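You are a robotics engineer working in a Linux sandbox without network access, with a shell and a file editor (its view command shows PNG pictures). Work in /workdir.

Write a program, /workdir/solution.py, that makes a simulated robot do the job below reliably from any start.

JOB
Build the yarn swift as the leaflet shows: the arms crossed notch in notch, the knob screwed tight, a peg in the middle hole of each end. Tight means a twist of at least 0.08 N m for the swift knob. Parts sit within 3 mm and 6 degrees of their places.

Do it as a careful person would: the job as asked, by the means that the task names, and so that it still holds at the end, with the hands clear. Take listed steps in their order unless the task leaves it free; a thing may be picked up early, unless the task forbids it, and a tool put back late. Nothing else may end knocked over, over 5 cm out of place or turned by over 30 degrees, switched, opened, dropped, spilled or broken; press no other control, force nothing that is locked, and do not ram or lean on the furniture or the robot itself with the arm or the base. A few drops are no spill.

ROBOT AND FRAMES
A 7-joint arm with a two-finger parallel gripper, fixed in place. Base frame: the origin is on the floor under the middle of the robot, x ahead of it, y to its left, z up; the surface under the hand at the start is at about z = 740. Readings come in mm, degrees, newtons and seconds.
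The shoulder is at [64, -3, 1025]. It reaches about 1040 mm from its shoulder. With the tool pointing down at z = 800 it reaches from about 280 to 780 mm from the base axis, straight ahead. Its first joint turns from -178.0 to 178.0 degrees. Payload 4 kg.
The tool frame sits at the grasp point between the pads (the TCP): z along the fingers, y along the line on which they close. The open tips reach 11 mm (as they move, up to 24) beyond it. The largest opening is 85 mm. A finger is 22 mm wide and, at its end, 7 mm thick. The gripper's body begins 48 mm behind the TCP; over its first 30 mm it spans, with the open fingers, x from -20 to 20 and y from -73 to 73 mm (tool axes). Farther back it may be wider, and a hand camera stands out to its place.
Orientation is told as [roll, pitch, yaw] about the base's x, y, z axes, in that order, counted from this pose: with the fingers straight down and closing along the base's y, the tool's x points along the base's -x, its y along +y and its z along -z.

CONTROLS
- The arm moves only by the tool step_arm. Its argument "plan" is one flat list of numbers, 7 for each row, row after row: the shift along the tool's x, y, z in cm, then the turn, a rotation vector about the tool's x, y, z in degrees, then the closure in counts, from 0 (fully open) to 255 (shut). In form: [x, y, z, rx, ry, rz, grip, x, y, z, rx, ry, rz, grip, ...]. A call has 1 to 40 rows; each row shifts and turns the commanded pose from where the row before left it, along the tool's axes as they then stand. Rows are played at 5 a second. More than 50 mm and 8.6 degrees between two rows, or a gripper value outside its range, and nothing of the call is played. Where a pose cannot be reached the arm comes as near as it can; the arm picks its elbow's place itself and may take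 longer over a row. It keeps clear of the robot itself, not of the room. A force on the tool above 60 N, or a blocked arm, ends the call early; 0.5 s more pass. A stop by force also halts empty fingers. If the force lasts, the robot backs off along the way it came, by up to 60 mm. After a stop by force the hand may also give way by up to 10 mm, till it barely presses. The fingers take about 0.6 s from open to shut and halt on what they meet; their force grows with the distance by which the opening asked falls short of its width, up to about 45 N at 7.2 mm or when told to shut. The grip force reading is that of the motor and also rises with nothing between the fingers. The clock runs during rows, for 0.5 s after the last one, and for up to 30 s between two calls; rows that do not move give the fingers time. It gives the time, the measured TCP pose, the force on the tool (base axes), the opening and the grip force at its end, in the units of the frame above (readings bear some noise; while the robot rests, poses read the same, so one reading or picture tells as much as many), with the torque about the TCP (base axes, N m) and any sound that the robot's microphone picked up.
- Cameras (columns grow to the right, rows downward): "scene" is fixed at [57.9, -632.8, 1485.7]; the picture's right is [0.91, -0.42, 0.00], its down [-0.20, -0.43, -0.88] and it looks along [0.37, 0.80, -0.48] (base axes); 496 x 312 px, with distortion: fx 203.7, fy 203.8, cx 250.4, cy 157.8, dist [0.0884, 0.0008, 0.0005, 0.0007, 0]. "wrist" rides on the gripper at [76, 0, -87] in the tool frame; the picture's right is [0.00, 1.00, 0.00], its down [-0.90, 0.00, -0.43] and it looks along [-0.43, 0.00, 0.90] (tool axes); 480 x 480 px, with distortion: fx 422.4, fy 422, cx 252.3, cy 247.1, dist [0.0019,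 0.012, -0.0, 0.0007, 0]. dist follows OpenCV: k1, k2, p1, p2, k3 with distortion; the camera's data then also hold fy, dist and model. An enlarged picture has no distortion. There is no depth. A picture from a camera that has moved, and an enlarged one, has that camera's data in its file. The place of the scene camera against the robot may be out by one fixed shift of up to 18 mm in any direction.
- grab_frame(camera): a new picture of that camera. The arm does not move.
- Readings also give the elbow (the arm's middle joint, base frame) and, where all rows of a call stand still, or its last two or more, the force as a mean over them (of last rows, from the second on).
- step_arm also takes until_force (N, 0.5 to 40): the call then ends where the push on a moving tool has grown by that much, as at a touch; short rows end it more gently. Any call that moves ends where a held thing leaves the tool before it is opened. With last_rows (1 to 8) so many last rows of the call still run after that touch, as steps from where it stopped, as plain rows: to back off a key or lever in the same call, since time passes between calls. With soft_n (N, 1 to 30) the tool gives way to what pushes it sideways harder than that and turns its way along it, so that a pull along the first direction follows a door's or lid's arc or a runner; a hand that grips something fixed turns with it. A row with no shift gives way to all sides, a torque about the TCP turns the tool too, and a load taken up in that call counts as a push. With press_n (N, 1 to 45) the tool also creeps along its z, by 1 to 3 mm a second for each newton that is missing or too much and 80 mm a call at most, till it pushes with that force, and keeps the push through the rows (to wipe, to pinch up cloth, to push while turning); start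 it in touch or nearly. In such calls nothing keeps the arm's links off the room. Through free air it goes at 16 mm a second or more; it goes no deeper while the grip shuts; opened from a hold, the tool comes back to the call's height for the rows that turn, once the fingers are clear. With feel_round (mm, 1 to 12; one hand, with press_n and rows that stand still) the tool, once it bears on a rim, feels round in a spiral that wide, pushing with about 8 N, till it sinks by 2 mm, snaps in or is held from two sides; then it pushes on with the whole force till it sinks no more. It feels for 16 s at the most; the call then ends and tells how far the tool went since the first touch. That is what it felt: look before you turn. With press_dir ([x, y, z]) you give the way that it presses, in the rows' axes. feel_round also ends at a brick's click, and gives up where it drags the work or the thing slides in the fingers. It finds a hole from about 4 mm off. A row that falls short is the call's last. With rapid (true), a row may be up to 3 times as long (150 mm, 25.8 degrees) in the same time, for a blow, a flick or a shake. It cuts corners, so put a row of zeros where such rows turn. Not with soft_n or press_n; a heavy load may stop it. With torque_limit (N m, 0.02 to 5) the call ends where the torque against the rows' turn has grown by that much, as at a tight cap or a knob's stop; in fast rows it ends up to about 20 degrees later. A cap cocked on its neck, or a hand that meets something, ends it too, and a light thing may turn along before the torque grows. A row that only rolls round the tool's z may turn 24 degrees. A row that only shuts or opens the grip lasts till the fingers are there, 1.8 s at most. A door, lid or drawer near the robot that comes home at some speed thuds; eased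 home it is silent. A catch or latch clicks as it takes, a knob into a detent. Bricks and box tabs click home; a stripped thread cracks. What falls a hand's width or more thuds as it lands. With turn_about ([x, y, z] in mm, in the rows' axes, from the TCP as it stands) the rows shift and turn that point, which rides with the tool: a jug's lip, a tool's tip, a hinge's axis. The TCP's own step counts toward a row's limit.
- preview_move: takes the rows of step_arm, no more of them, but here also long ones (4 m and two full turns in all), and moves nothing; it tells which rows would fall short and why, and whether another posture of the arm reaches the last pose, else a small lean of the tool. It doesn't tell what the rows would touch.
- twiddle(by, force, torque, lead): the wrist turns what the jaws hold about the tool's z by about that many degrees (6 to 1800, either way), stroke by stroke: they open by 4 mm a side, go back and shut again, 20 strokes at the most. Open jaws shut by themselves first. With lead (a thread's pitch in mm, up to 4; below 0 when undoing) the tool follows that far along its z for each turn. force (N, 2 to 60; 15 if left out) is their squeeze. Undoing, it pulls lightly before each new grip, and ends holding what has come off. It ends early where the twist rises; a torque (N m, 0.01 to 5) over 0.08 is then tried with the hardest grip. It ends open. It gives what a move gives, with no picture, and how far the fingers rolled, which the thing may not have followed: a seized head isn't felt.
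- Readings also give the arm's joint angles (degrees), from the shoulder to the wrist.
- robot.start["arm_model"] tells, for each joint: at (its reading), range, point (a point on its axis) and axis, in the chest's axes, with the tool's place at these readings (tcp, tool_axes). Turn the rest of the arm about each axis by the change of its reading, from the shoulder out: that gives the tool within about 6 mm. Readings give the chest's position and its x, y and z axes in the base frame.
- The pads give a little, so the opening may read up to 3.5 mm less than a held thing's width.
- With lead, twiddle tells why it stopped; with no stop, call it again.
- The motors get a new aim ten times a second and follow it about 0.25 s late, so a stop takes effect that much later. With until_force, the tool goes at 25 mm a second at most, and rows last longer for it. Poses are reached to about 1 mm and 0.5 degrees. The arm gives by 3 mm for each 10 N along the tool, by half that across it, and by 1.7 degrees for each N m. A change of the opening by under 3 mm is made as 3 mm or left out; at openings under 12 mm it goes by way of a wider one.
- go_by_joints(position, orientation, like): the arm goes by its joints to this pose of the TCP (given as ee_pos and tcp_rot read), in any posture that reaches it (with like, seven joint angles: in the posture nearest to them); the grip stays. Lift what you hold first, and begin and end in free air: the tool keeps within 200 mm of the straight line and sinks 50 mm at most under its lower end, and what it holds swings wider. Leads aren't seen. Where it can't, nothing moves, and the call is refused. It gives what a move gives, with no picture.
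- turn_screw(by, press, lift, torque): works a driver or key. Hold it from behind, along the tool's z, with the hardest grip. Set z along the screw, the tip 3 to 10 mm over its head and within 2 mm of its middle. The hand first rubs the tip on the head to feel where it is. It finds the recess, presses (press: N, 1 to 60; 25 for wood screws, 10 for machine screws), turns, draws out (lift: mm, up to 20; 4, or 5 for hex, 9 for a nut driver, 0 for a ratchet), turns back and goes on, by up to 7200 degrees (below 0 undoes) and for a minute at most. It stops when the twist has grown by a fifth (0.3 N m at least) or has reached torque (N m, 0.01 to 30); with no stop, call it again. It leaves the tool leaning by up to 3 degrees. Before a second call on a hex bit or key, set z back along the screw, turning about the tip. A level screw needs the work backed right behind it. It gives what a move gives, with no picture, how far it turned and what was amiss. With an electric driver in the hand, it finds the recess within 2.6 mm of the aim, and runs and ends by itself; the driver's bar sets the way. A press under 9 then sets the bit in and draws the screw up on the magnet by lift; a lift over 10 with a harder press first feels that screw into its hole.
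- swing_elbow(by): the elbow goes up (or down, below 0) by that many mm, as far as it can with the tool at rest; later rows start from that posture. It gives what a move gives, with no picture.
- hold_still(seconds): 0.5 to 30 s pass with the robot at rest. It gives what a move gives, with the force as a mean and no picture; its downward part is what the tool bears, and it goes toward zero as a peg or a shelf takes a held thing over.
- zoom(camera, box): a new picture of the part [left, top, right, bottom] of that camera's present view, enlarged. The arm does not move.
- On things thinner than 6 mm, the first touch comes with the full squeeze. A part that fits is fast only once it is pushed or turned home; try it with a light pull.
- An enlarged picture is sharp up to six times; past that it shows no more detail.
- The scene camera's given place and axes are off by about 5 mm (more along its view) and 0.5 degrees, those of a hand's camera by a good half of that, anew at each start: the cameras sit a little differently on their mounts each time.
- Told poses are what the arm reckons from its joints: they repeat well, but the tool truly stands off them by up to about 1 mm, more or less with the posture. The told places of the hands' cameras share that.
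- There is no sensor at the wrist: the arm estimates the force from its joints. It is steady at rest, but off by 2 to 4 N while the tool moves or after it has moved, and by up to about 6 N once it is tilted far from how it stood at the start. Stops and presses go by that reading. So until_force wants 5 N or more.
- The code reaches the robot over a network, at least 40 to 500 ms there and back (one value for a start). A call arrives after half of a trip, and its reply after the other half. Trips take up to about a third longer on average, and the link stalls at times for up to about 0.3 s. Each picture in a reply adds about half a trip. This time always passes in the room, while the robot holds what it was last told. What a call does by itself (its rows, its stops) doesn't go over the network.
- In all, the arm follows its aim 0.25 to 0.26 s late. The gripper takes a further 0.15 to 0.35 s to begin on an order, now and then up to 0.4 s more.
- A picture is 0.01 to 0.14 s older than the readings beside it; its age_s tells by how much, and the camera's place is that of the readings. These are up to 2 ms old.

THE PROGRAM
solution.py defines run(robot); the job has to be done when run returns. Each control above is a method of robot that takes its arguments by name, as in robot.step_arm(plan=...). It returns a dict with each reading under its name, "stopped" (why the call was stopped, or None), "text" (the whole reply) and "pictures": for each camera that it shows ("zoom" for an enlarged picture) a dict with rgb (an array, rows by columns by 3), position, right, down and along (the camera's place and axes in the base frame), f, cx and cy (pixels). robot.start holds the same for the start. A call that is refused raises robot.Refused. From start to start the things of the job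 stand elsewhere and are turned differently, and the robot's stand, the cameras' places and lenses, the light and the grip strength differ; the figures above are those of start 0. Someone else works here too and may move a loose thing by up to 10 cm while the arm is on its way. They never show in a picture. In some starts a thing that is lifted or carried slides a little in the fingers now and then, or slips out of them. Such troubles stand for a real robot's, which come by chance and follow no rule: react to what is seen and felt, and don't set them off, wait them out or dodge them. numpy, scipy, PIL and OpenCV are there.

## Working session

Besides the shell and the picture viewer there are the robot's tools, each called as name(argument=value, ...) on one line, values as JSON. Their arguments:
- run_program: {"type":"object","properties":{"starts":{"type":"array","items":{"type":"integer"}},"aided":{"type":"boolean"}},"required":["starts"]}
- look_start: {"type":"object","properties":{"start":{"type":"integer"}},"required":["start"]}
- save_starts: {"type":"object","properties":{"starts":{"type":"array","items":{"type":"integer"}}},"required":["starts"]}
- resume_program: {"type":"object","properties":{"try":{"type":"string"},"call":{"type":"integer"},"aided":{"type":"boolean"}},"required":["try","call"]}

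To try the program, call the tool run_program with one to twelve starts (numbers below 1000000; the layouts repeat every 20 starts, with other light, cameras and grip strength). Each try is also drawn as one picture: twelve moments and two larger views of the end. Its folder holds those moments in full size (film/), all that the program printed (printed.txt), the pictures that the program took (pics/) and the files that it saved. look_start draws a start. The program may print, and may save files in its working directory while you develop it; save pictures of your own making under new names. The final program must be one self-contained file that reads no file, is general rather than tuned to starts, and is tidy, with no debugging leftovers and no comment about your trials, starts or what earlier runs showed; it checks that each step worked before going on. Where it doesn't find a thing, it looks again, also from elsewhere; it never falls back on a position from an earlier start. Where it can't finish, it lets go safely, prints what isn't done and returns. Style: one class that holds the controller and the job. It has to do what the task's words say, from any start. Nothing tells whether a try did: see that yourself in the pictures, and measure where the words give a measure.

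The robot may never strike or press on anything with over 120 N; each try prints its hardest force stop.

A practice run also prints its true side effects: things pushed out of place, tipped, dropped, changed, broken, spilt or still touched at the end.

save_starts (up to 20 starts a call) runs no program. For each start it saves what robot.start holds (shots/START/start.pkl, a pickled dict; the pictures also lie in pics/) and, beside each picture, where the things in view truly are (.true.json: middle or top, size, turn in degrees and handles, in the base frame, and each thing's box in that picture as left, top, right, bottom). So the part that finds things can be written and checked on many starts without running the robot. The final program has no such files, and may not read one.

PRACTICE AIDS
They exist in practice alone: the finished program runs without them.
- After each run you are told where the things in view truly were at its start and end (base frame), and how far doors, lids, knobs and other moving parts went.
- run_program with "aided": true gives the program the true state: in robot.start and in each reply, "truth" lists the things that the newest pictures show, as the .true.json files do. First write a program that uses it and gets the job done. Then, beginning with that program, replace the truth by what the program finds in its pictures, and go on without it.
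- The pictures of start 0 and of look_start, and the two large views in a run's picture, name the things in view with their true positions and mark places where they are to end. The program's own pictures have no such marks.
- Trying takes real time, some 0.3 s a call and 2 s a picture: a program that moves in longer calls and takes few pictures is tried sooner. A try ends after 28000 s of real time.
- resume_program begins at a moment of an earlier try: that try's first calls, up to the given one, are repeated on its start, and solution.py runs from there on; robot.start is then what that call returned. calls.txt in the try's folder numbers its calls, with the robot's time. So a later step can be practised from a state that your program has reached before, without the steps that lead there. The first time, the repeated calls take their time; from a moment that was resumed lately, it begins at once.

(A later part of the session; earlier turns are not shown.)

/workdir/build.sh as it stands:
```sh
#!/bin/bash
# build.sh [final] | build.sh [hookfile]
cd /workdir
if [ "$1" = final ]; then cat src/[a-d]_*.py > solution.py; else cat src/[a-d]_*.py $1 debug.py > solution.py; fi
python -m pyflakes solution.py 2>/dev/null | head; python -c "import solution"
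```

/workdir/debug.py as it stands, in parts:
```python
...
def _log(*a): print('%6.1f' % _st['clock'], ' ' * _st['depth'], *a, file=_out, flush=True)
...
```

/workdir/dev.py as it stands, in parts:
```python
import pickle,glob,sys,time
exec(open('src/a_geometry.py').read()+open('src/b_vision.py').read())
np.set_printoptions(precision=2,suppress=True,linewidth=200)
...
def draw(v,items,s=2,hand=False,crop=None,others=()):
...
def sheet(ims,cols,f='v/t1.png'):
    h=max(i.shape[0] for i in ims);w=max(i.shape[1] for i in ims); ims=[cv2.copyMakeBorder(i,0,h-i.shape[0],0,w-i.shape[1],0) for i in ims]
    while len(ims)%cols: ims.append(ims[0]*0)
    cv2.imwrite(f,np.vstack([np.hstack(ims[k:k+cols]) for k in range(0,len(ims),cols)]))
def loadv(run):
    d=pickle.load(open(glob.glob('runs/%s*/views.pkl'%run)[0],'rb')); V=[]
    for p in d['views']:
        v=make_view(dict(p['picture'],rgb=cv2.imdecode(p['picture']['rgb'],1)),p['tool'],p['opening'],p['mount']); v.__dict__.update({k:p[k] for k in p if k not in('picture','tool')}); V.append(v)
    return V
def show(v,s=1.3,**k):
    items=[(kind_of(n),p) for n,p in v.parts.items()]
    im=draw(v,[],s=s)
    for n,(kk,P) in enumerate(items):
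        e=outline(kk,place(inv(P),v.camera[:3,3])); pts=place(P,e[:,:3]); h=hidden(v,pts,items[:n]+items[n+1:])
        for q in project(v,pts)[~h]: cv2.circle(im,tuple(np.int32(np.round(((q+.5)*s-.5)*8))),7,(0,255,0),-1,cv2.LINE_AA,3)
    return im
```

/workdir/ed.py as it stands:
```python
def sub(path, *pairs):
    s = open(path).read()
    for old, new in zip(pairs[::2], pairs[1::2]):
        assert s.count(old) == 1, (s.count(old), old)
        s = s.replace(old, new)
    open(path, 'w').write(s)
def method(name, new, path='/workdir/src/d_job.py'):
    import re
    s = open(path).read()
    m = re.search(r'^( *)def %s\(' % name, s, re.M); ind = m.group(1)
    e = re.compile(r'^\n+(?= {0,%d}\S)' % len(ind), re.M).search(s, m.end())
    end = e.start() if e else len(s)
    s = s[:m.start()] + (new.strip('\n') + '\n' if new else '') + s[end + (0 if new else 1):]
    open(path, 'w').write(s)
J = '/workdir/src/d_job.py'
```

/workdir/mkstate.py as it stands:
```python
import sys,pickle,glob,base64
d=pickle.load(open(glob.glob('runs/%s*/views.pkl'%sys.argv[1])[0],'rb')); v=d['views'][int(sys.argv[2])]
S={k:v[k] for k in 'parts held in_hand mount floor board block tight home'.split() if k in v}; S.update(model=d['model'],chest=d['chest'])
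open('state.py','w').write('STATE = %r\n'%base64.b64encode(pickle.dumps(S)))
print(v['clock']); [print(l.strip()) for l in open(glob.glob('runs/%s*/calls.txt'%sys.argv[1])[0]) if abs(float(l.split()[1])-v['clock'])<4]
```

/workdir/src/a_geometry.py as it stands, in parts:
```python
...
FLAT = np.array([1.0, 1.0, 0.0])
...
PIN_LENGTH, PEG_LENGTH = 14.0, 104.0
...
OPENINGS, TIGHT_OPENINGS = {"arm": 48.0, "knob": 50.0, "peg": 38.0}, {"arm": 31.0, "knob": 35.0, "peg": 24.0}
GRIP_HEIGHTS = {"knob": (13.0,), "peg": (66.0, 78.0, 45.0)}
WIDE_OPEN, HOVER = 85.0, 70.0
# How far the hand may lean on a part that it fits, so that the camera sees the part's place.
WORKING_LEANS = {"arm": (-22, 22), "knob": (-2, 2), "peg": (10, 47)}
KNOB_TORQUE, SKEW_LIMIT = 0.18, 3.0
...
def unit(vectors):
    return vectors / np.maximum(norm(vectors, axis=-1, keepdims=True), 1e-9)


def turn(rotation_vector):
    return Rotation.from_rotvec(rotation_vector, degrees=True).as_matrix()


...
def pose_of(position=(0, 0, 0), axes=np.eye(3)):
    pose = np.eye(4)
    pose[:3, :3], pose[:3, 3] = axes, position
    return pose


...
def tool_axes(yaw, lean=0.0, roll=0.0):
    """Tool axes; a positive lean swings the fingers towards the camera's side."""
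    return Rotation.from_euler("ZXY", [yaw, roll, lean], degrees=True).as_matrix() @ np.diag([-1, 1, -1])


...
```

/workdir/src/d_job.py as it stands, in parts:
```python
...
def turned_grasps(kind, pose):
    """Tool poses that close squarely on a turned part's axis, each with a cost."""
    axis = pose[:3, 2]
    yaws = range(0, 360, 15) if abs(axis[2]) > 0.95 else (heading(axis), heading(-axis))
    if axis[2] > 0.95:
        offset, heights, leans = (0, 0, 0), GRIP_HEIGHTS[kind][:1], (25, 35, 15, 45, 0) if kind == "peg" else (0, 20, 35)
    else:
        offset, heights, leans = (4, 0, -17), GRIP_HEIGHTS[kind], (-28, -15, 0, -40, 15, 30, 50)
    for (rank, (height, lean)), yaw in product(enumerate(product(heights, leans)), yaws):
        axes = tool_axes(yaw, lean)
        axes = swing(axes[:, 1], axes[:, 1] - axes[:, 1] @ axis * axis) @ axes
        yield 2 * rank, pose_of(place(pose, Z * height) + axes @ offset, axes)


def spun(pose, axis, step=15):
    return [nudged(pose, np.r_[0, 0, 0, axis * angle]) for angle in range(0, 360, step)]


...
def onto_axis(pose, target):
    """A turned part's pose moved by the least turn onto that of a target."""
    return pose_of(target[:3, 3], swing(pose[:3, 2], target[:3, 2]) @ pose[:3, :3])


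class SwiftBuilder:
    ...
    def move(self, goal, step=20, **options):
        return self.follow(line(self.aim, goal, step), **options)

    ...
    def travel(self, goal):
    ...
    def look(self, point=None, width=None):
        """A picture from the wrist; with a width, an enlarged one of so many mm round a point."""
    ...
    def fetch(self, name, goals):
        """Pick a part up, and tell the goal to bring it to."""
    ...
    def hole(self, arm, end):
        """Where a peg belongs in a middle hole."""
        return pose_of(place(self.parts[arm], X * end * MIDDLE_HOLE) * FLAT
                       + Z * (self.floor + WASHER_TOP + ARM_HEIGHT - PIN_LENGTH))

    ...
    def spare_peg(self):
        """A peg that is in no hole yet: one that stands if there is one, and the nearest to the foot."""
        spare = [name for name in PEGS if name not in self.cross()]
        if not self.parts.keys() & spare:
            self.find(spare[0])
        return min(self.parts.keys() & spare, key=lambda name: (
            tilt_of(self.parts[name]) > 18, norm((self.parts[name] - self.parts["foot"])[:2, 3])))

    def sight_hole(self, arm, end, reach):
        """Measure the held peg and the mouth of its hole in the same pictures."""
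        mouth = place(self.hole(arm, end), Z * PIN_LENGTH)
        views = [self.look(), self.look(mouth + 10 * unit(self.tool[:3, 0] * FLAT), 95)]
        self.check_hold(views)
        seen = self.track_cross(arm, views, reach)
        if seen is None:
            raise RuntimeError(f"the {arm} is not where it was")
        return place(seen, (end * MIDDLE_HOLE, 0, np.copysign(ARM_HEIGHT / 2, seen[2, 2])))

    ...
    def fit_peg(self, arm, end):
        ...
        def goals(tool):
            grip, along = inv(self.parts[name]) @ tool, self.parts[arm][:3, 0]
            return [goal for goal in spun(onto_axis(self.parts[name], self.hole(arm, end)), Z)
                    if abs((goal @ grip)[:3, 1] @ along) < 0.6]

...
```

View /workdir/v/t1.png

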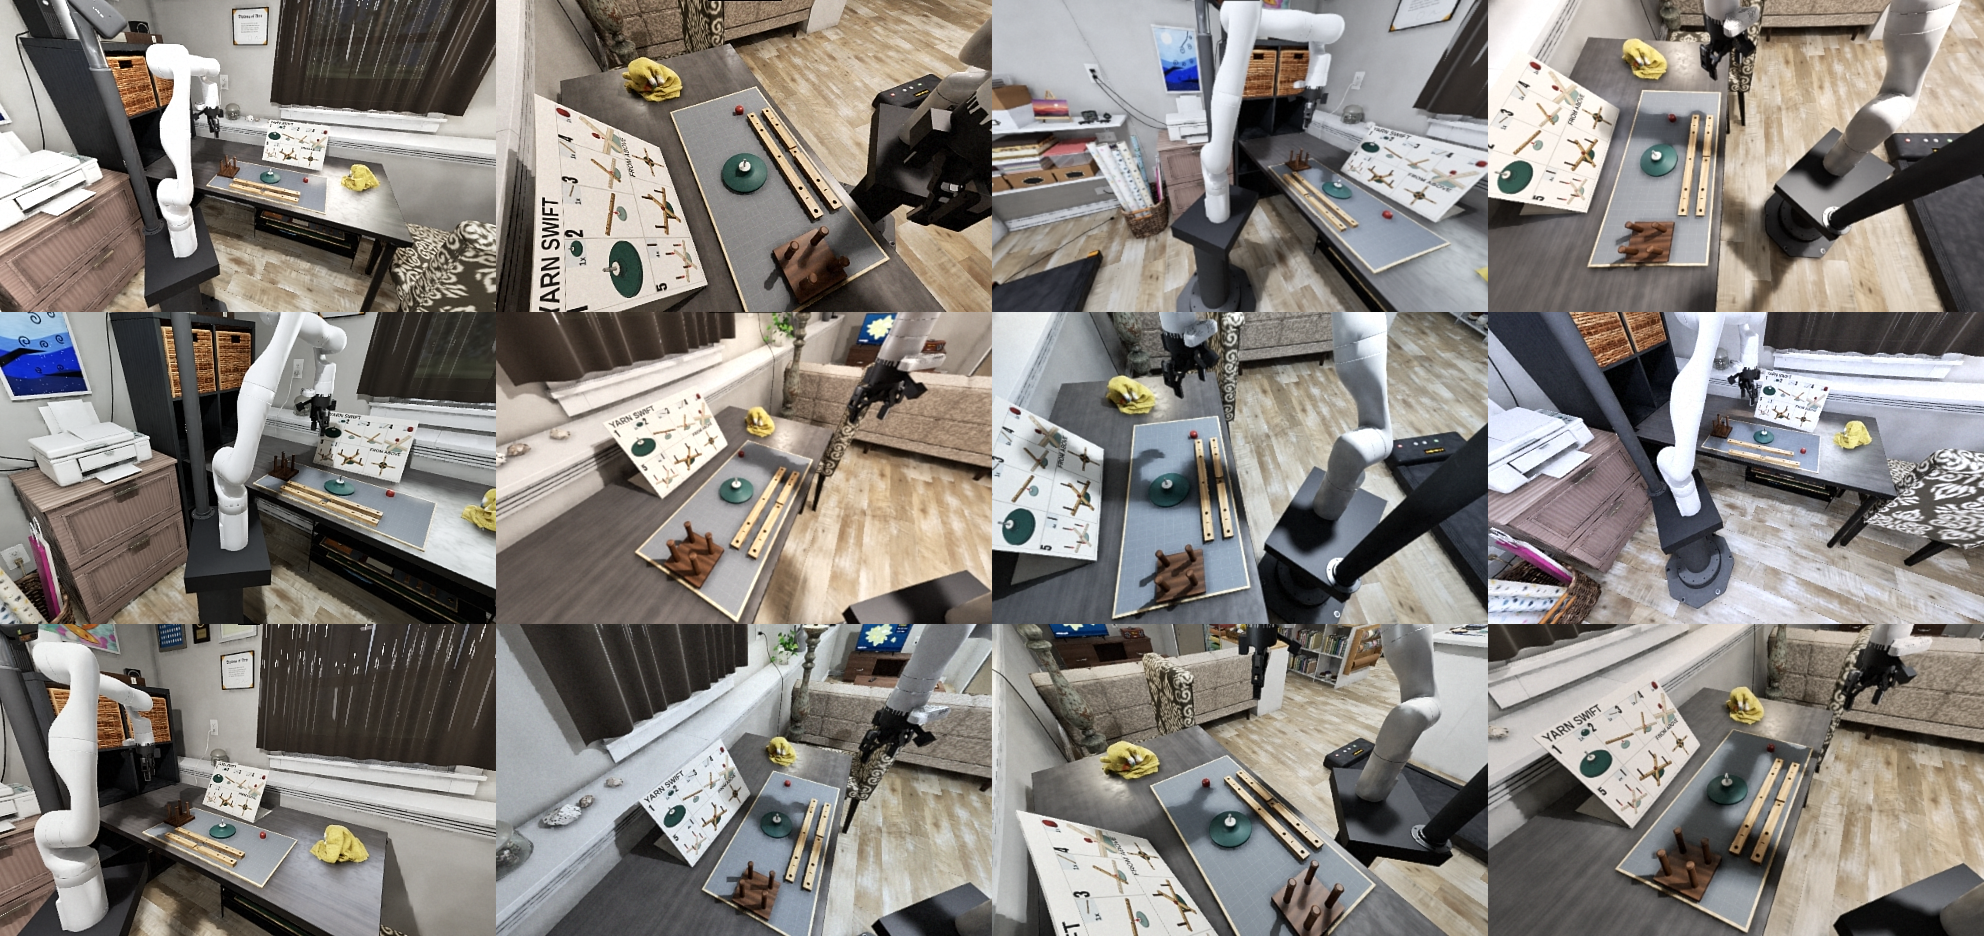

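```bash
cd /workdir && cat > an_peg2.py <<'E'
import sys,re,glob
for f in sorted(sum([glob.glob('runs/%s*/log.txt'%a) for a in sys.argv[1:]],[])):
    seq=None
    for l in open(f):
        if 'insert_peg' in l and '!!' not in l and 'File' not in l and 'self.' not in l:
            print(); print(f[5:16],l.split()[0],l.split()[2],l.split()[4],end=' ')
        m=re.search(r'PEG rel r (\S+) t (\S+) z (\S+) mouth z (\S+) sc \S+ (.*)',l)
        if m: print('|%5s %5s %5s %s'%(m[1],m[2],m[4],max(eval(m[5]) or ['-'])),end='')
        m=re.search(r'LOOK \d+ <.*\|(\S+) (\S+)',l)
    
E
python an_peg2.py 036
```

```text
036_start2/ 473.8 lower -1 | 0.20  0.53  0.54 0|-0.32 -0.01  0.03 0|-0.27  0.09 -0.24 0|-0.05  0.73  0.31 0|-0.35  0.28 -0.13 0|-0.30  0.19 -0.15 0
036_start2/ 538.2 lower 1 | 0.31  0.56  0.59 0|-0.18  0.06  0.54 0|-0.30 -0.54  0.51 0|-0.32 -0.62  0.32 0|-0.04  0.26  0.87 0|-0.02  0.04  0.81 0
036_start2/ 590.6 upper -1 | 0.48  1.13 -0.39 0| 0.48  0.34 -0.70 0|-0.31 -0.08 -0.78 0|-0.15 -0.09 -0.99 0|-0.08 -0.24 -0.77 0| 0.01 -0.49 -1.08 0
036_start2/ 638.0 upper 1 |-0.59 -0.51 -0.27 0|-0.49  0.11  1.07 0|-0.60  0.08  0.01 0| 0.09 -0.03  1.24 0| 0.42  0.37 -0.05 0| 0.30  0.45  1.09 0
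036_start3/ 553.6 lower 1 |-0.55  1.19 -0.35 0|-0.19  0.39  0.00 0|-0.28 -0.01 -0.22 0|-0.18  0.24 -0.03 0|-0.05 -0.27 -0.20 0| 0.00  0.06  0.24 0
036_start3/ 594.3 lower -1 | 0.45  0.62  0.84 0| 0.11  0.61  0.82 0| 0.14  0.32  0.69 0|-0.46  0.09  1.03 0|-0.25  0.11  0.81 0|-0.27  0.05  1.22 0
036_start3/ 641.3 upper -1 | 1.10  1.30 -0.67 0| 0.83 -0.24 -0.42 0|-0.14  0.22 -0.69 0| 0.18  0.16 -0.15 0|-0.03  0.13 -0.38 0|-0.49  0.66 -0.31 0
036_start3/ 679.7 upper 1 | 0.32 -0.55 -1.03 0|-0.06  0.13 -0.83 0|-0.25 -0.62 -0.37 0|-0.34 -0.32  0.12 0|-0.40 -0.19 -1.02 2| 0.50 -0.18 -0.17 0
036_start6/ 456.6 lower 1 |-1.13 -0.73  0.42 0|-0.24 -0.50  0.61 0|-0.15  0.66  0.49 0|-0.12  0.26  0.71 0|-0.08 -0.23  0.82 0|-0.04 -0.24  0.55 0
036_start6/ 502.9 lower -1 |-0.51  0.26  0.50 0|-0.29  0.14  0.58 0|-0.23  0.36  0.75 0|-0.21  0.43  0.86 0| 0.44  0.06  0.69 0|-0.27 -0.74  0.58 0
036_start6/ 567.5 upper -1 |-1.24 -2.22 -0.16 0|-0.40 -0.15 -0.24 0|-0.40 -0.13 -0.29 0|-0.15  0.01 -0.60 0|-0.07  0.30 -0.35 0| 0.05  0.29 -0.52 0
036_start6/ 622.5 upper 1 |-0.81 -1.16  0.18 0|-0.37  0.26 -0.03 0| 1.01 -0.09  0.01 0| 0.16  0.04  0.16 0|-0.06 -0.01  0.15 0|-0.22  0.22  0.17 0
036_start8/ 597.1 lower -1 | 0.49 -0.36  0.66 0| 0.05 -0.36  0.69 0| 0.19 -0.06  0.75 0|-0.51  0.43  0.95 0|-0.33  0.38 -1.15 1
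036_start8/ 630.2 lower -1 | 0.09  0.49  0.90 0|-0.42 -0.03  0.97 0|-0.33  0.16  0.90 0| 0.20 -0.25  0.96 0| 0.29 -0.01  1.14 0| 0.21  0.03  0.91 0
036_start8/ 681.5 lower 1 |-0.34  0.58  0.91 0|-0.64 -0.04  0.95 0|-0.61 -0.06  1.19 0|-0.30 -0.16  1.16 0|-0.23 -0.18 -0.16 1|-0.01 -0.29  1.84 0
036_start8/ 737.1 upper -1 |-0.43  0.82  2.10 0|-0.10 -0.18  0.89 0|-0.49  0.40  1.19 0|-0.40 -0.05  1.91 0|-0.21 -0.08  1.49 0| 0.11 -0.30  0.87 0
036_start8/ 796.8 upper 1 |-0.97 -0.70  0.35 0| 0.15 -0.42  0.20 0|-0.00 -0.31  0.12 0|-0.28 -0.13  0.19 0| 0.06  0.11  0.41 0|-0.05  0.12  0.19 0
036_start8/ 1037.3 lower -1 |-0.38  0.85 -0.02 0| 0.39 -0.59 -0.13 0|-0.49  0.16 -0.01 0|-0.57  0.04  0.08 0|-0.46 -0.12 -0.14 0|-0.45  0.11 -0.24 0
```

```bash
cd /workdir && cat > t6.py <<'E'
from dev import *
V=loadv('036_start8')
last=None
for i,v in enumerate(V):
    if v.clock>590:
        s=sorted([(tuple(int(x) for x in t['centre']),t['tilt']) for t in v.truth if t['name']=='swift peg'])
        if 680<v.clock<715 or 840<v.clock<870 or 1000<v.clock<1020: print(i,round(v.clock),s,[(t['yaw'],t['tilt']) for t in v.truth if t['name']=='swift arm']) if s!=last else 0
        last=s
E
python t6.py; sed -n 596,625p runs/036_start8/log.txt | cut -c1-170
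```

```text
76 682 [((218, 523, 802), 0), ((261, 480, 827), 0), ((268, 572, 802), 0), ((588, 248, 845), 0)] [(-44.0, 0), (45.0, 180)]
77 686 [((218, 523, 802), 0), ((268, 572, 802), 0), ((373, 457, 879), 0), ((588, 248, 845), 0)] [(-44.0, 0), (45.0, 180)]
79 692 [((218, 523, 802), 0), ((268, 572, 802), 0), ((373, 458, 863), 0), ((588, 248, 845), 0)] [(-44.0, 0), (45.0, 180)]
81 695 [((218, 523, 802), 0), ((268, 572, 802), 0), ((373, 458, 860), 0), ((588, 248, 845), 0)] [(-44.0, 0), (45.0, 180)]
83 699 [((218, 523, 802), 0), ((268, 572, 802), 0), ((373, 458, 857), 0), ((588, 248, 845), 0)] [(-44.0, 0), (45.0, 180)]
85 702 [((218, 523, 802), 0), ((268, 572, 802), 0), ((373, 458, 855), 0), ((587, 249, 848), 1)] [(-44.0, 1), (45.0, 179)]
87 706 [((218, 523, 802), 0), ((268, 572, 802), 0), ((373, 458, 850), 0), ((580, 248, 851), 9)] [(-44.0, 0), (45.0, 180)]
89 715 [((218, 523, 802), 0), ((268, 572, 802), 0), ((373, 457, 845), 0), ((580, 248, 851), 9)] [(-44.0, 0), (45.0, 180)]
121 845 [((373, 458, 845), 0), ((374, 247, 845), 0), ((580, 248, 851), 9), ((586, 459, 845), 0)] [(-44.0, 0), (45.0, 180)]
 845.2  look_round
 854.1   LOOK 122 <346.1 450.1 1046.6|-122.3 25.0 0.1> 
 858.0   LOOK 123 <461.0 334.9 1047.5|-139.8 25.1 -0.1> 
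 861.9   LOOK 124 <577.8 221.4 1047.5|-156.4 25.2 0.2> 
 861.9   find third peg
 865.9    LOOK 125 <565.9 236.6 1097.6|-155.0 25.1 0.1> 
 865.9    rough third peg 1 0.54 0.49 0.39 0.36 [557.8  473.98 756.57] ax [-41.27  39.72   1.69] h 135.1
 865.9    rough third peg 1 0.45 0.42 0.38 0.37 [630.75 385.13 798.59] ax [-32.69  41.31 -22.54] h -44.7
 865.9    rough third peg 1 0.54 0.53 0.49 0.49 [868.64 151.54 748.51] ax [50.75 26.6   0.04] h 31.8
 865.9    rough third peg 1 0.66 [561.83 240.81 750.39] ax [ 4.17  3.14 57.06] h -0.1
 865.9    rough third peg 1 0.57 [630.43 298.7  744.5 ] ax [ 1.11  2.97 57.21] h 0.0
 865.9    rough third peg 1 0.54 [592.21 252.17 749.68] ax [-2.55 -1.12 57.23] h -0.1
 865.9    rough third peg 1 0.61 [613.63 482.82 747.51] ax [ 1.56  2.48 57.23] h -0.0
 865.9    rough third peg 1 0.29 [556.38 424.5  748.88] ax [ 4.5  -7.08 56.68] h 0.3
 865.9    rough third peg 1 0.44 [391.13 255.75 749.53] ax [ 2.23 -4.41 57.09] h 0.0
 865.9    rough third peg 1 0.49 [588.07 251.27 791.79] ax [-0.05 -0.53 57.3 ] h 0.0
 865.9    rough third peg 1 0.49 [588.01 251.38 791.72] ax [-0.01 -0.58 57.3 ] h -0.2
 865.9    rough third peg 1 0.58 0.46 [590.4  247.96 854.67] ax [ -6.07  11.35 -55.84] h -0.1
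 865.9    confirm third peg .
 872.2     LOOK 126 <542.3 229.9 1011.3|-154.0 25.0 0.1> 170
 877.2     LOOK 127 <573.0 306.5 1003.1|-94.3 -0.2 -0.2> 170
 877.2     rough third peg 2 0.28 [567.74 239.88 751.22] ax [ 2.43  4.13 57.1 ] h 0.1
 877.2     rough third peg 2 0.30 0.27 [567.99 250.7  853.54] ax [  2.52  -4.82 -57.04] h 1.0
 877.2      = False sc 0.30 n 198
 877.2    confirm third peg .
 882.1     LOOK 128 <596.2 465.6 1008.5|-138.7 25.1 -0.3> 170
 886.7     LOOK 129 <629.6 420.4 998.9|-78.9 35.9 0.2> 170
 886.7     rough third peg 2 0.25 [607.77 483.   749.04] ax [ 2.84  4.13 57.08] h -0.1
 886.7     rough third peg 2 0.32 0.18 [614.16 488.3  845.15] ax [ -9.13  -1.45 -56.55] h -1.1
 886.7      = False sc 0.32 n 164
```

```bash
cd /workdir && for r in 032 033 034 035; do echo == $r; grep -c "" runs/${r}_start2/log.txt; grep "##" runs/${r}_start2/log.txt | cut -c1-190 | head -${N:-14}; done; sed -n '/^def HOOK/,/return True/p' runs/034_start2/solution.py
```

```text
== 032
20
== 033
167
 529.6  ## want 0 hover [ 0.03 -0.01  1.17] ([([625.0, 492.0, 859.0], 1), ([408.0, 284.0, 845.0], 0)], [0, 180])
 531.2  ##   depth 1 [-0.09 -0.15 -1.23] hole moved [ 0.49 -0.34 -0.18] 0.88 F [-2.3, 1.1, -1.0] ([([625.0, 492.0, 857.0], 1), ([408.0, 284.0, 845.0], 0)], [0, 180])
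 533.6  ##   depth 2.5 [-0.09 -0.01 -2.23] hole moved [ 0.48 -0.23 -0.41] 0.89 F [-2.5, 1.6, -1.4] ([([625.0, 492.0, 856.0], 1), ([408.0, 284.0, 845.0], 0)], [0, 180])
 536.0  ##   depth 4 [-0.29 -0.22 -4.03] hole moved [ 0.38 -0.54 -0.19] 0.90 F [-2.5, 1.3, -2.3] ([([625.0, 492.0, 854.0], 1), ([408.0, 284.0, 845.0], 0)], [0, 180])
 538.6  ##   depth 7 [-0.06 -0.01 -7.03] hole moved [ 0.38 -0.41 -0.36] 0.88 F [-2.6, 0.1, -2.4] ([([625.0, 492.0, 851.0], 1), ([408.0, 285.0, 845.0], 0)], [0, 180])
 551.1  ## want 0.4 hover [0.15 0.18 0.58] ([([625.0, 492.0, 858.0], 1), ([408.0, 284.0, 845.0], 0)], [0, 180])
 552.5  ##   depth 1 [ 0.37  0.12 -0.62] hole moved [ 0.31 -0.06 -0.34] 0.89 F [-1.4, 0.5, 0.7] ([([625.0, 492.0, 857.0], 1), ([408.0, 285.0, 845.0], 0)], [0, 180])
 555.0  ##   depth 2.5 [ 0.38  0.26 -2.62] hole moved [ 0.31  0.01 -0.29] 0.89 F [-1.4, 1.4, 0.0] ([([625.0, 492.0, 855.0], 1), ([408.0, 285.0, 845.0], 0)], [0, 180])
 557.4  ##   depth 4 [ 0.25  0.11 -3.32] hole moved [ 0.31 -0.13 -0.27] 0.87 F [-1.0, 0.5, 0.3] ([([625.0, 492.0, 854.0], 1), ([408.0, 285.0, 845.0], 0)], [0, 180])
 560.3  ##   depth 7 [ 0.49 -0.1  -6.72] hole moved [ 0.62 -0.15 -0.34] 0.87 F [-1.7, 1.6, 0.4] ([([625.0, 492.0, 851.0], 1), ([407.0, 285.0, 845.0], 0)], [0, 180])
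 575.7  ## want -0.3 hover [-0.04  0.16  1.62] ([([625.0, 492.0, 859.0], 1), ([408.0, 285.0, 845.0], 0)], [0, 180])
 577.3  ##   depth 1 [-0.23  0.37 -1.28] hole moved [ 0.04 -0.17 -0.11] 0.89 F [-0.6, 0.2, -1.0] ([([625.0, 492.0, 856.0], 1), ([408.0, 285.0, 845.0], 0)], [0, 180])
 579.7  ##   depth 2.5 [-0.39 -0.75 -2.88] hole moved [ 0.85 -0.96 -0.14] 0.88 F [-0.9, 0.4, -1.6] ([([625.0, 491.0, 855.0], 0), ([407.0, 286.0, 845.0], 0)], [0, 180])
 582.2  ##   depth 4 [-0.16 -0.13 -4.08] hole moved [ 0.77 -0.81 -0.26] 0.87 F [0.7, -1.0, -2.2] ([([625.0, 491.0, 854.0], 1), ([407.0, 286.0, 845.0], 0)], [0, 180])
== 034
17
== 035
46
 516.3  ## far [ 0.05 -0.03 -0.39] tool [-34.58  -4.01  35.57] [-135.09   25.1    -0.45] 0.78 [([603.0, 465.0, 894.0], 1), ([408.0, 284.0, 845.0], 0)]
 533.9  ## far [ 0.05 -0.03 -0.45] tool [-34.58  -4.01  35.47] [-135.09   25.1    -0.45] 0.78 [([603.0, 465.0, 894.0], 1), ([408.0, 284.0, 845.0], 0)]
 550.7  ## far [ 0.03 -0.03 -0.4 ] tool [-34.58  -4.01  35.47] [-135.09   25.1    -0.45] 0.78 [([603.0, 465.0, 894.0], 0), ([408.0, 284.0, 845.0], 0)]
 569.9  ## 16 [-0.14  0.26 -0.23] tool [ 0.13 -0.89 15.37] [-135.09   25.1    -0.45] 0.91 [([626.0, 491.0, 874.0], 0), ([408.0, 284.0, 845.0], 0)]
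 572.7  ## 5 down [-0.67  0.15 -1.04] tool [-0.57  0.09  4.27] [-135.09   25.1    -0.45] 0.89 [([625.0, 492.0, 863.0], 0), ([408.0, 284.0, 845.0], 0)]
 575.1  ## 1.5 down [-0.65  0.24 -0.32] tool [-0.36  0.17  1.07] [-135.09   25.1    -0.45] 0.92 [([625.0, 492.0, 860.0], 0), ([408.0, 284.0, 845.0], 0)]
 578.7  ## 5 up [-0.09  0.29 -0.97] tool [0.34 0.18 5.37] [-135.    24.9    0. ] 0.90 [([625.0, 492.0, 864.0], 0), ([408.0, 284.0, 845.0], 0)]
 581.5  ## 16 up [-0.26  0.33 -0.37] tool [-0.17 -0.04 16.17] [-135.04   25.2    -0.54] 0.87 [([625.0, 492.0, 875.0], 0), ([408.0, 284.0, 845.0], 0)]
 584.3  ## 5 down [-0.45  0.16 -1.01] tool [-0.01 -0.04  4.47] [-135.09   25.1    -0.45] 0.88 [([625.0, 492.0, 864.0], 0), ([408.0, 284.0, 845.0], 0)]
 586.7  ## 1.5 down [-0.67  0.11 -0.68] tool [-0.35 -0.12  1.27] [-135.09   25.1    -0.45] 0.91 [([625.0, 492.0, 860.0], 0), ([408.0, 284.0, 845.0], 0)]
 590.3  ## 5 up [-0.17  0.17 -0.5 ] tool [ 0.28 -0.04  4.67] [-135.1   25.     0. ] 0.91 [([625.0, 492.0, 864.0], 0), ([408.0, 284.0, 845.0], 0)]
 593.1  ## 16 up [-0.22  0.22 -0.44] tool [-0.02 -0.18 16.67] [-135.1   25.     0. ] 0.90 [([625.0, 492.0, 875.0], 0), ([408.0, 284.0, 845.0], 0)]
 595.9  ## 5 down [-0.15  0.36 -0.32] tool [-0.01  0.24  4.87] [-135.09   25.2    -0.45] 0.90 [([625.0, 492.0, 863.0], 0), ([408.0, 284.0, 845.0], 0)]
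 598.3  ## 1.5 down [-0.41  0.18 -0.66] tool [-0.07  0.03  1.27] [-135.09   25.2    -0.45] 0.91 [([625.0, 492.0, 860.0], 0), ([408.0, 284.0, 845.0], 0)]
def HOOK(b):
    out = []
    def snap(tag, point, half):
        if not out or gap_between(out[-1]['tool'], b.tool)[0] > 1: _st['v'] = b.look()
        c = np.clip(project(_st['v'], np.array(point, float)), half, 480 - half)
        box = [int(c[0] - half), int(c[1] - half), int(c[0] + half), int(c[1] + half)]
        d = b.robot.zoom(camera="wrist", box=box)
        out.append(dict(tag=tag, zoom=dict(d['pictures']['zoom'], rgb=cv2.imencode('.png', np.uint8(d['pictures']['zoom']['rgb']))[1]), view=len(_views) - 1, tool=b.tool))
        _pk.dump(out, open('zoom.pkl', 'wb'))
    def go(*wish):
        t = b.viewpoint(*wish); _log(_fmt(t)); b.travel(t)
    p = np.array([680., 310, 757]); u = direction(21)
    go(p, 200, 60, 25)
    snap('peg', p, 130)
    for k in (-40, 40): snap('pegend', p + k * u, 45); snap('pegend', p + k * direction(111), 45)
    for e in (1, -1):
        q = place(b.parts['upper arm'], [150 * e, 0, -9])
        for aside in (0, 70):
            go(q, 190, aside, 25); snap('arm', q, 130); snap('arm', q, 50)
    q = np.array([411., 495, 810])
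    for aside, lean in ((0, -20), (80, -20), (0, 25)):
        go(q, 200, aside, lean); snap('stand', q, 130); snap('stand', q, 45); snap('stand', q + 80 * Z, 60)
    return True
```

```bash
cd /workdir && python - <<'E'
import re
for l in open('runs/033_start2/log.txt'):
    if '## want' in l: print(); print(l.split()[0], re.search(r'want (\S+)',l)[1],end=' ')
    m=re.search(r'depth (\S+) \[(.*?)\] hole moved \[(.*?)\].*\(\[(.*)\], (\[.*\])\)',l)
    if m:
        r=m[2].split(); h=m[3].split(); pg=eval('['+m[4]+']')
        print('| d%s r%5s t%5s hz%5s op%s'%(m[1],r[0],r[1],h[2],[int(p[0][2]) for p in pg if p[0][0]<500]),end='')
E
```

```text
529.6 0 Traceback (most recent call last):
  File "<stdin>", line 6, in <module>
  File "<string>", line 1
    [408.0, 284.0, 845.0], 0)]
                            ^
SyntaxError: unmatched ')'
```

```bash
cd /workdir && python - <<'E'
import re
for l in open('runs/033_start2/log.txt'):
    if '## want' in l: print(); print(l.split()[0], re.search(r'want (\S+)',l)[1],end=' ')
    m=re.search(r'depth (\S+) \[(.*?)\] hole moved \[(.*?)\].*? F \[.*?\] (.*)',l)
    if m:
        r=m[2].split(); h=m[3].split(); pg,ti=eval(m[4])
        print('| d%s r%5s t%5s hz%5s op%s'%(m[1],r[0],r[1],h[2],[int(p[0][2])-845 for p in pg if p[0][0]<500]),end='')
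E
```

```text
529.6 0 | d1 r-0.09 t-0.15 hz-0.18 op[0]| d2.5 r-0.09 t-0.01 hz-0.41 op[0]| d4 r-0.29 t-0.22 hz-0.19 op[0]| d7 r-0.06 t-0.01 hz-0.36 op[0]
551.1 0.4 | d1 r 0.37 t 0.12 hz-0.34 op[0]| d2.5 r 0.38 t 0.26 hz-0.29 op[0]| d4 r 0.25 t 0.11 hz-0.27 op[0]| d7 r 0.49 t -0.1 hz-0.34 op[0]
575.7 -0.3 | d1 r-0.23 t 0.37 hz-0.11 op[0]| d2.5 r-0.39 t-0.75 hz-0.14 op[0]| d4 r-0.16 t-0.13 hz-0.26 op[0]| d7 r 0.01 t-0.27 hz-0.37 op[0]
597.3 0.8 | d1 r 0.52 t  0.2 hz-1.48 op[2]| d2.5 r  0.5 t  0.2 hz-2.04 op[2]| d4 r 1.04 t-0.69 hz-0.28 op[-1]| d7 r 1.32 t 0.01 hz  -1. op[]
620.3 -0.6 | d1 r-0.88 t 0.21 hz-0.88 op[]| d2.5 r-0.63 t-0.17 hz -0.2 op[]| d4 r-0.81 t 0.04 hz-0.57 op[]| d7 r -0.5 t 0.05 hz-0.91 op[]
642.4 1.2 | d1 r 1.11 t-0.55 hz-0.97 op[]| d2.5 r 1.23 t 0.16 hz-1.69 op[]| d4 r  0.9 t-0.36 hz-3.02 op[]| d7 r  0.7 t 0.69 hz-5.99 op[]
667.2 -0.9 | d1 r-0.57 t 0.09 hz-0.84 op[]| d2.5 r-0.85 t 0.22 hz-0.79 op[]| d4 r-1.03 t 0.02 hz-0.61 op[]| d7 r-1.22 t 0.08 hz-0.88 op[]
689.0 1.6 | d1 r 1.88 t-0.31 hz-2.18 op[]| d2.5 r   1. t-0.28 hz-2.27 op[]| d4 r 1.26 t-0.27 hz-2.28 op[]| d7 r 1.79 t-0.46 hz-4.79 op[]
711.2 -1.2 | d1 r-0.89 t-0.23 hz-0.98 op[]| d2.5 r-0.38 t 0.09 hz-2.01 op[]| d4 r -1.6 t 0.49 hz-3.31 op[]| d7 r-1.15 t 0.51 hz-5.84 op[]
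732.9 2.0 | d1 r 2.23 t 0.06 hz 0.32 op[]| d2.5 r  2.4 t-0.07 hz-0.77 op[]| d4 r 2.26 t-0.08 hz-0.64 op[]| d7 r 2.06 t 0.12 hz-1.59 op[]
```

```bash
cd /workdir && cat > t6.py <<'E'
from dev import *
V=loadv('036_start3'); v=V[105]
im=[]
# draw where the arm would lie for other leans/grip heights, with the hand across the arm
for lean,grip in ((25,66),(18,66),(12,66),(5,66),(18,74),(12,74)):
    R=tool_axes(0,lean); tool=pose_of(Z*(grip-14),R)
    T=v.tool@inv(tool)
    arm=T@pose_of((0,-150,-9),turn(Z*90)); peg=T@pose_of(-14*Z)
    i=draw(v,[('arm',arm),('peg',peg)],s=1.2); cv2.putText(i,'%d %d'%(lean,grip),(10,30),0,1,(0,0,255),2); im.append(i)
sheet(im,3)
E
python t6.py
```

```text
(no output)
```

View /workdir/v/t1.png

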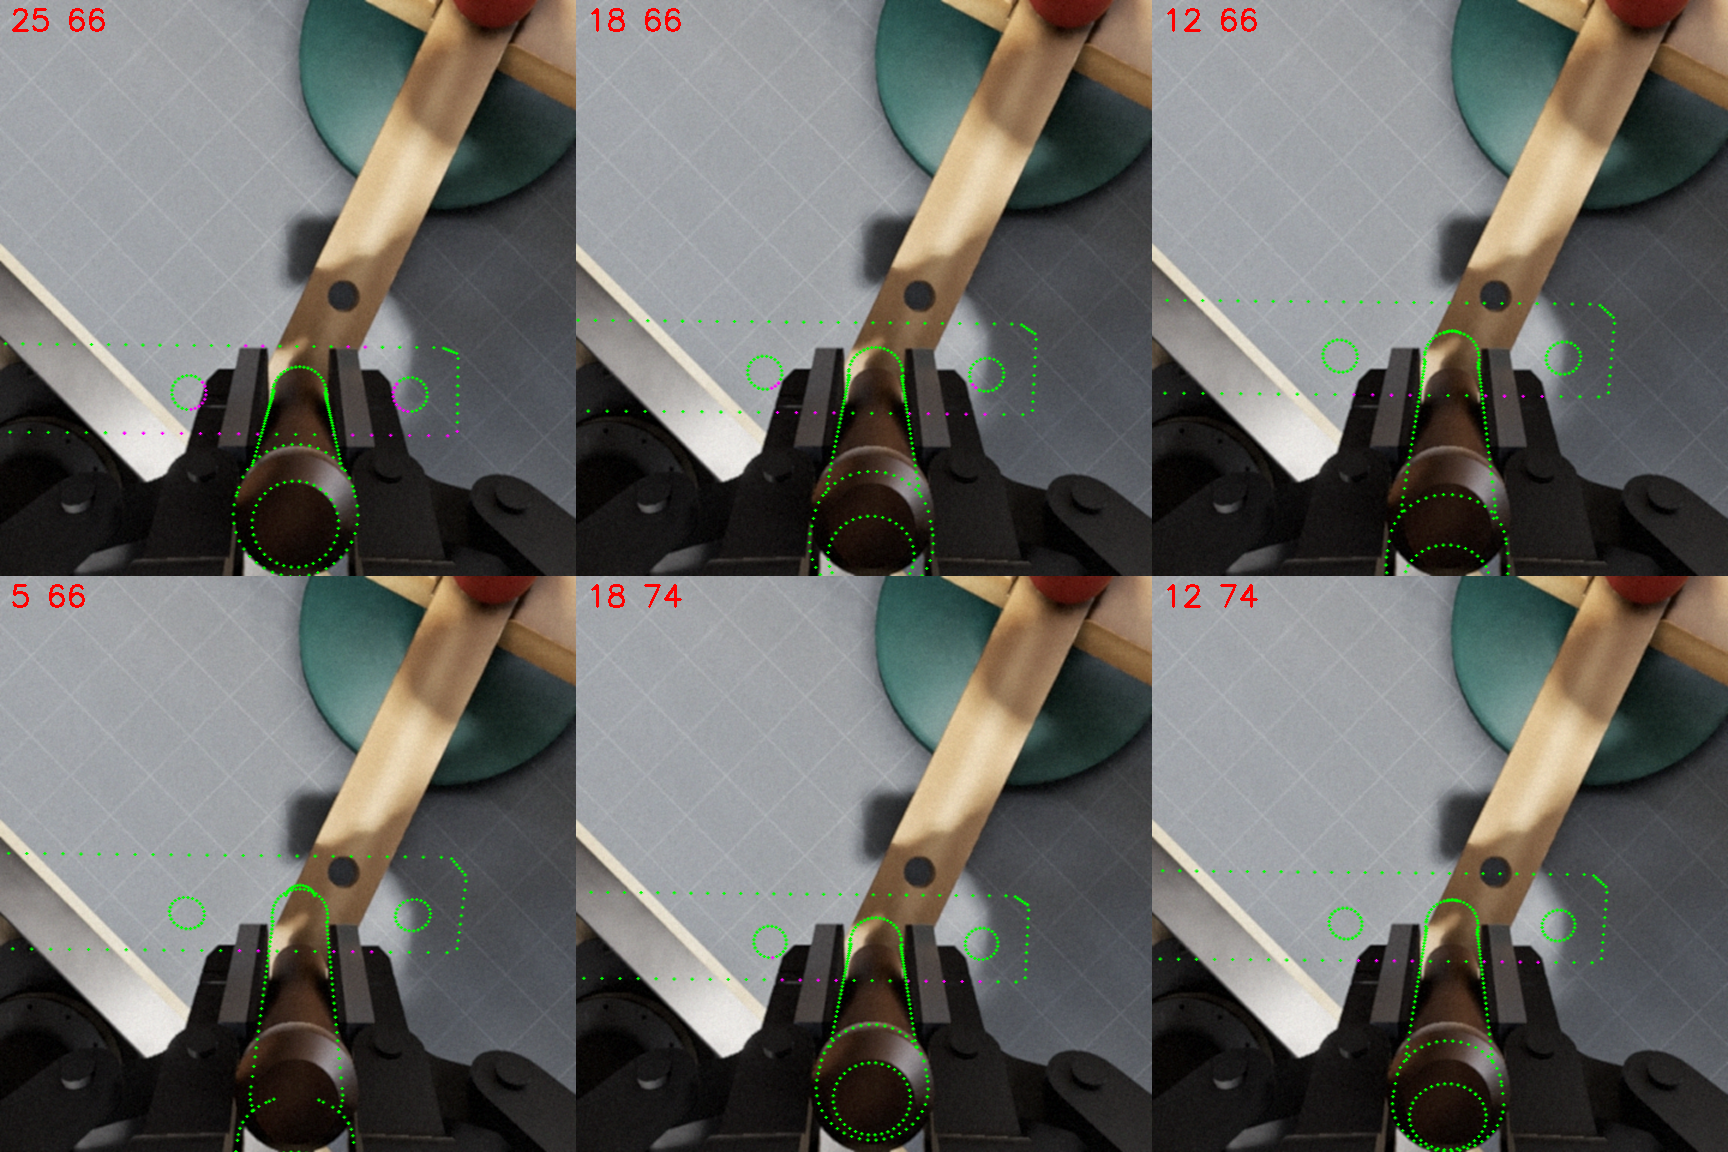

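```bash
cd /workdir && cp -r src src_036 && python - <<'E'
from ed import *
sub('src/a_geometry.py','"peg": (66.0, 78.0, 45.0)','"peg": (72.0, 80.0, 45.0)','"peg": (10, 47)','"peg": (8, 22)')
sub('src/c_arm.py','(25, 35, 15, 45, 0) if kind','(15, 10, 20, 30, 45, 0) if kind')
sub(J,'if abs((goal @ grip)[:3, 1] @ along) < 0.6]','if abs((goal @ grip)[:3, 1] @ along) > 0.9]',
 'self.look(mouth + 10 * unit(self.tool[:3, 0] * FLAT), 95)','self.look(mouth, 115)')
E
grep -n "fit_peg\|insert_peg\|release$" runs/036_start8/log.txt | head; grep -n "LOOK" runs/036_start8/log.txt | awk '$2>645 && $2<685'
cat > h_x.py <<'E'
LIMIT = 5000
def HOOK(b):
    arm, end = "lower arm", 1
    rng = np.random.default_rng(1)
    def goals(tool):
        grip, along = inv(b.parts[name]) @ tool, b.parts[arm][:3, 0]
        return [goal for goal in spun(onto_axis(b.parts[name], b.hole(arm, end)), Z) if abs((goal @ grip)[:3, 1] @ along) > 0.97]
    name = b.spare_peg(); goal = b.fetch(name, goals)
    tool = goal @ inv(b.in_hand)
    def seating(depth):
        u = unit((mouth - b.parts[arm][:3, 3]) * FLAT)
        tip = mouth * FLAT + off * u + Z * (goal[2, 3] + PIN_LENGTH - depth)
        return onto_axis(tool @ b.in_hand, pose_of(tip)) @ inv(b.in_hand)
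    mouth = b.hole(arm, end)[:3, 3]; off = 0
    b.travel(seating(-20)); mouth = b.sight_hole(arm, end, 8)
    for off in (0, 0, 0.3, -0.3, 0.6, -0.6, 0.9, -0.9, 0, 0.3, -0.3, 0.6, -0.6, 0):
        _log('insert_peg', 'off', 'x', off)
        b.move(seating(-9), 5)
        for depth in (-4, -1, 2, 3.5, 5):
            b.move(seating(depth), 1)
            seen = b.sight_hole(arm, end, 3)
            _log('##', [(t['centre'][2], t['tilt']) for t in _st['truth'] if t['name'] == 'swift peg' and 830 < t['centre'][2] and norm(np.subtract(t['centre'], seen)[:2]) > 30])
            if depth > 0 and seen[2] < mouth[2] - 2.2: break
            mouth += (seen - mouth) * (0.5, 0.5, 0.4 * (depth < 0))
        b.move(seating(-3), 0.5)
    return True
E
```

```text
131: 173.1   release
176: 229.1   release
240: 318.1   release
304: 571.0  fit_peg lower arm -1
326: 597.1   insert_peg lower arm -1 <588.1 248.6 792.6|-60.0 -180.0 0.0>
358: 630.2   insert_peg lower arm -1 <588.1 248.6 792.6|-60.0 -180.0 0.0>
396: 655.8   release
401: 660.6  fit_peg lower arm 1
423: 681.5   insert_peg lower arm 1 <372.9 457.7 792.6|-0.0 180.0 0.0>
461: 709.5   release
378: 645.2     LOOK 67 <587.6 247.7 870.5|-75.2 25.3 -0.2> 
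379: 645.2     LOOK 68 <587.6 247.7 870.5|-75.2 25.3 -0.2> 95
384: 648.6     LOOK 69 <587.9 248.0 868.3|-75.2 25.3 -0.2> 
385: 648.6     LOOK 70 <587.9 248.0 868.3|-75.2 25.3 -0.2> 95
390: 652.2     LOOK 71 <588.0 248.0 863.8|-75.2 25.3 -0.2> 
391: 652.2     LOOK 72 <588.0 248.0 863.8|-75.2 25.3 -0.2> 95
397: 660.6    LOOK 73 <586.9 248.6 928.9|-75.2 25.0 0.4> 
406: 667.6     LOOK 74 <262.1 481.4 885.0|149.9 25.1 0.0> 
411: 672.1     LOOK 75 <261.0 481.8 821.3|149.9 25.1 0.0> 
420: 681.5    LOOK 76 <260.4 480.8 840.5|149.9 24.9 0.0> Traceback (most recent call last):
  File "<stdin>", line 3, in <module>
  File "/workdir/ed.py", line 4, in sub
    assert s.count(old) == 1, (s.count(old), old)
           ^^^^^^^^^^^^^^^^^
AssertionError: (0, '(25, 35, 15, 45, 0) if kind')
```

```bash
cd /workdir && grep -n "25, 35, 15" src/*.py | cut -c1-60; python - <<'E'
from ed import *
sub(J,'(25, 35, 15, 45, 0) if kind','(15, 10, 20, 30, 45, 0) if kind')
sub(J,'if abs((goal @ grip)[:3, 1] @ along) < 0.6]','if abs((goal @ grip)[:3, 1] @ along) > 0.9]',
 'self.look(mouth + 10 * unit(self.tool[:3, 0] * FLAT), 95)','self.look(mouth, 115)')
E
python mkstate.py 036_start8 73; ./build.sh "state.py h_x.py"
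```

```text
src/d_job.py:22:        offset, heights, leans = (0, 0, 0), 
660.6
229 657.4 s step_arm
230 658.7 s step_arm
231 660.6 s step_arm
232 661.1 s grab_frame
```

resume_program(try="036_start8", call=232, aided=true)

```text
start 8: the program ran to its end; ended at 1000 s after 246 calls; force stops 0; side effects: swift peg is still touched; picture: runs/037_start8/film.png
truly, at the start (base frame, mm): swift arm middle [360.0, 233.0, 758.0], turned -45.0 degrees; swift arm middle [400.0, 273.0, 758.0], turned -45.0 degrees; swift peg middle [261.0, 480.0, 802.0], turned -45.0 degrees; swift peg middle [218.0, 523.0, 802.0], turned -45.0 degrees; swift peg middle [310.0, 530.0, 802.0], turned -45.0 degrees; swift peg middle [268.0, 572.0, 802.0], turned -45.0 degrees; swift knob middle [661.0, 263.0, 762.0], turned 129.0 degrees; yarn swift project board middle [455.0, 328.0, 752.0], turned -45.0 degrees; swift foot middle [480.0, 353.0, 785.0], turned -45.0 degrees
truly, at the end (base frame, mm): swift arm middle [480.0, 353.0, 798.0], turned -40.0 degrees; swift arm middle [480.0, 353.0, 798.0], turned 51.0 degrees; swift peg middle [365.0, 450.0, 863.0], turned -66.0 degrees; swift peg middle [218.0, 523.0, 802.0], turned -45.0 degrees; swift peg middle [548.0, 200.0, 757.0], turned -6.0 degrees; swift peg middle [268.0, 572.0, 802.0], turned -45.0 degrees; swift knob middle [480.0, 353.0, 822.0], turned 172.0 degrees; yarn swift project board middle [455.0, 328.0, 752.0], turned -45.0 degrees; swift foot middle [480.0, 353.0, 785.0], turned -45.0 degrees; yarn swift leaflet middle [594.0, 646.0, 873.0], turned -51.0 degrees
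```

```bash
cd /workdir && cat > an_peg3.py <<'E'
import re,sys
for l in open(sys.argv[1]):
    if 'insert_peg off' in l: print(); print(l.split()[0], '%5s'%l.split()[-1],end=' ')
    m=re.search(r'PEG rel r (\S+) t (\S+) z (\S+) mouth z (\S+) sc \S+ (.*)',l)
    if m: print('|%5s %5s %5s %5s'%(m[1],m[2],m[3],m[4]),end='')
    if '##' in l: print(' '+','.join('%d'%(z-845) for z,t in eval(l.split('##')[1])),end='')
    if 'STOP' in l: print(' STOP',l.split('STOP')[1][:30],end='')
E
python an_peg3.py runs/037_start8/log.txt; cat > t6.py <<'E'
from dev import *
V=loadv('037_start8')
sheet([show(V[i],1.3) for i in (7,8,14)],3)
E
python t6.py
```

```text
|-0.36  0.16 19.70  0.16
690.2     0 |-0.17 -0.47  4.23 -0.37 0| 0.19 -0.37  1.72  0.08 0|-0.10  0.13 -1.52  0.04 0| 0.40  0.18 -3.81  0.29 0|-0.27  0.02 -5.20  0.24 0
714.9     0 | 0.65  0.83  4.23  0.04 0| 0.11  0.50  1.26  0.22 0| 0.19  0.18 -1.88  0.09 0| 0.23 -0.09 -3.95  0.12 0| 0.27  0.13 -5.07  0.16 0
738.2   0.3 | 0.65  0.17  3.75  0.20 0| 0.54  0.59  1.13  0.42 0| 0.39  0.31 -2.00  0.26 0| 0.40  0.45 -3.91  0.35 0| 0.31  0.34 -5.06  0.18 0
761.1  -0.3 | 0.19  0.39  3.83 -0.15 0|-0.34  0.07  1.27  0.04 0|-0.47  0.42 -1.40  0.11 0|-0.39  0.27 -3.64  0.19 0|-0.35  0.27 -4.52  0.28 0
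783.4   0.6 | 0.18  0.27  4.17  0.04 0| 0.92  0.74  0.89  0.13 0| 0.35 -0.20 -2.04  0.16 0| 0.31  0.07 -4.08  0.07 0| 0.30  0.15 -5.07  0.01 0
805.6  -0.6 |-0.90  0.32  4.20 -0.05 0|-0.91  0.06  1.54 -0.09 0|-0.53 -0.25 -1.89  0.16 0| 0.56 -6.42 -3.82  0.07 | 0.38 -6.53 -3.79 -0.25 
828.8   0.9 |-0.65 -0.73  4.35  0.16 | 1.12 -3.14  0.49  0.50 | 1.19 -1.89 -0.29 -1.96 | 0.76 -1.50 -0.32 -2.79 
849.0  -0.9 |-0.75 -1.97  4.39 -0.02 |-0.99 -0.42  0.73  0.19 |-0.77 -0.60 -1.09 -0.11 |-0.87 -0.45 -1.14 -2.44 
868.0     0 | 0.38 -1.14  3.57  0.06 |-0.05 -0.39  0.22  0.31 | 0.13  0.14 -1.92  0.19 |-0.12  0.49 -3.86  0.07 |-0.16  0.46 -4.98  0.11 
890.1   0.3 | 0.83 -0.21  4.20  0.32 | 0.20  0.49  1.05 -0.13 | 0.44 -0.10 -1.92  0.36 | 0.36 -0.11 -3.65  0.19 | 0.08  0.32 -4.60  0.17 
912.9  -0.3 |-0.55  0.37  4.51  0.07 |-0.67  0.13  0.74  0.16 |-0.52 -0.05 -1.62  0.40 |-0.52 -0.01 -1.54 -2.00 | 0.04 -0.13 -5.51  0.58 
935.3   0.6 | 1.38 -0.54  4.20  0.30 | 0.80  0.40  1.07  0.18 | 0.34 -0.12 -2.86  0.40 | 0.35  0.62 -3.91  0.37 | 0.32  0.23 -4.94  0.42 
957.7  -0.6 |-0.79 -0.68  3.92  0.32 |-0.96 -0.05  0.54  1.05 |-0.54 -0.59 -1.38 -1.04 |-0.59 -0.52 -1.42 -1.76 
976.9     0 | 0.30 -0.38  3.94  0.12 | 0.26 -0.43  0.82  0.24 |-0.23  0.35 -2.31  0.32 |-0.23  0.01 -3.41  0.26 |-0.22 -0.16 -5.58 -0.19 
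```

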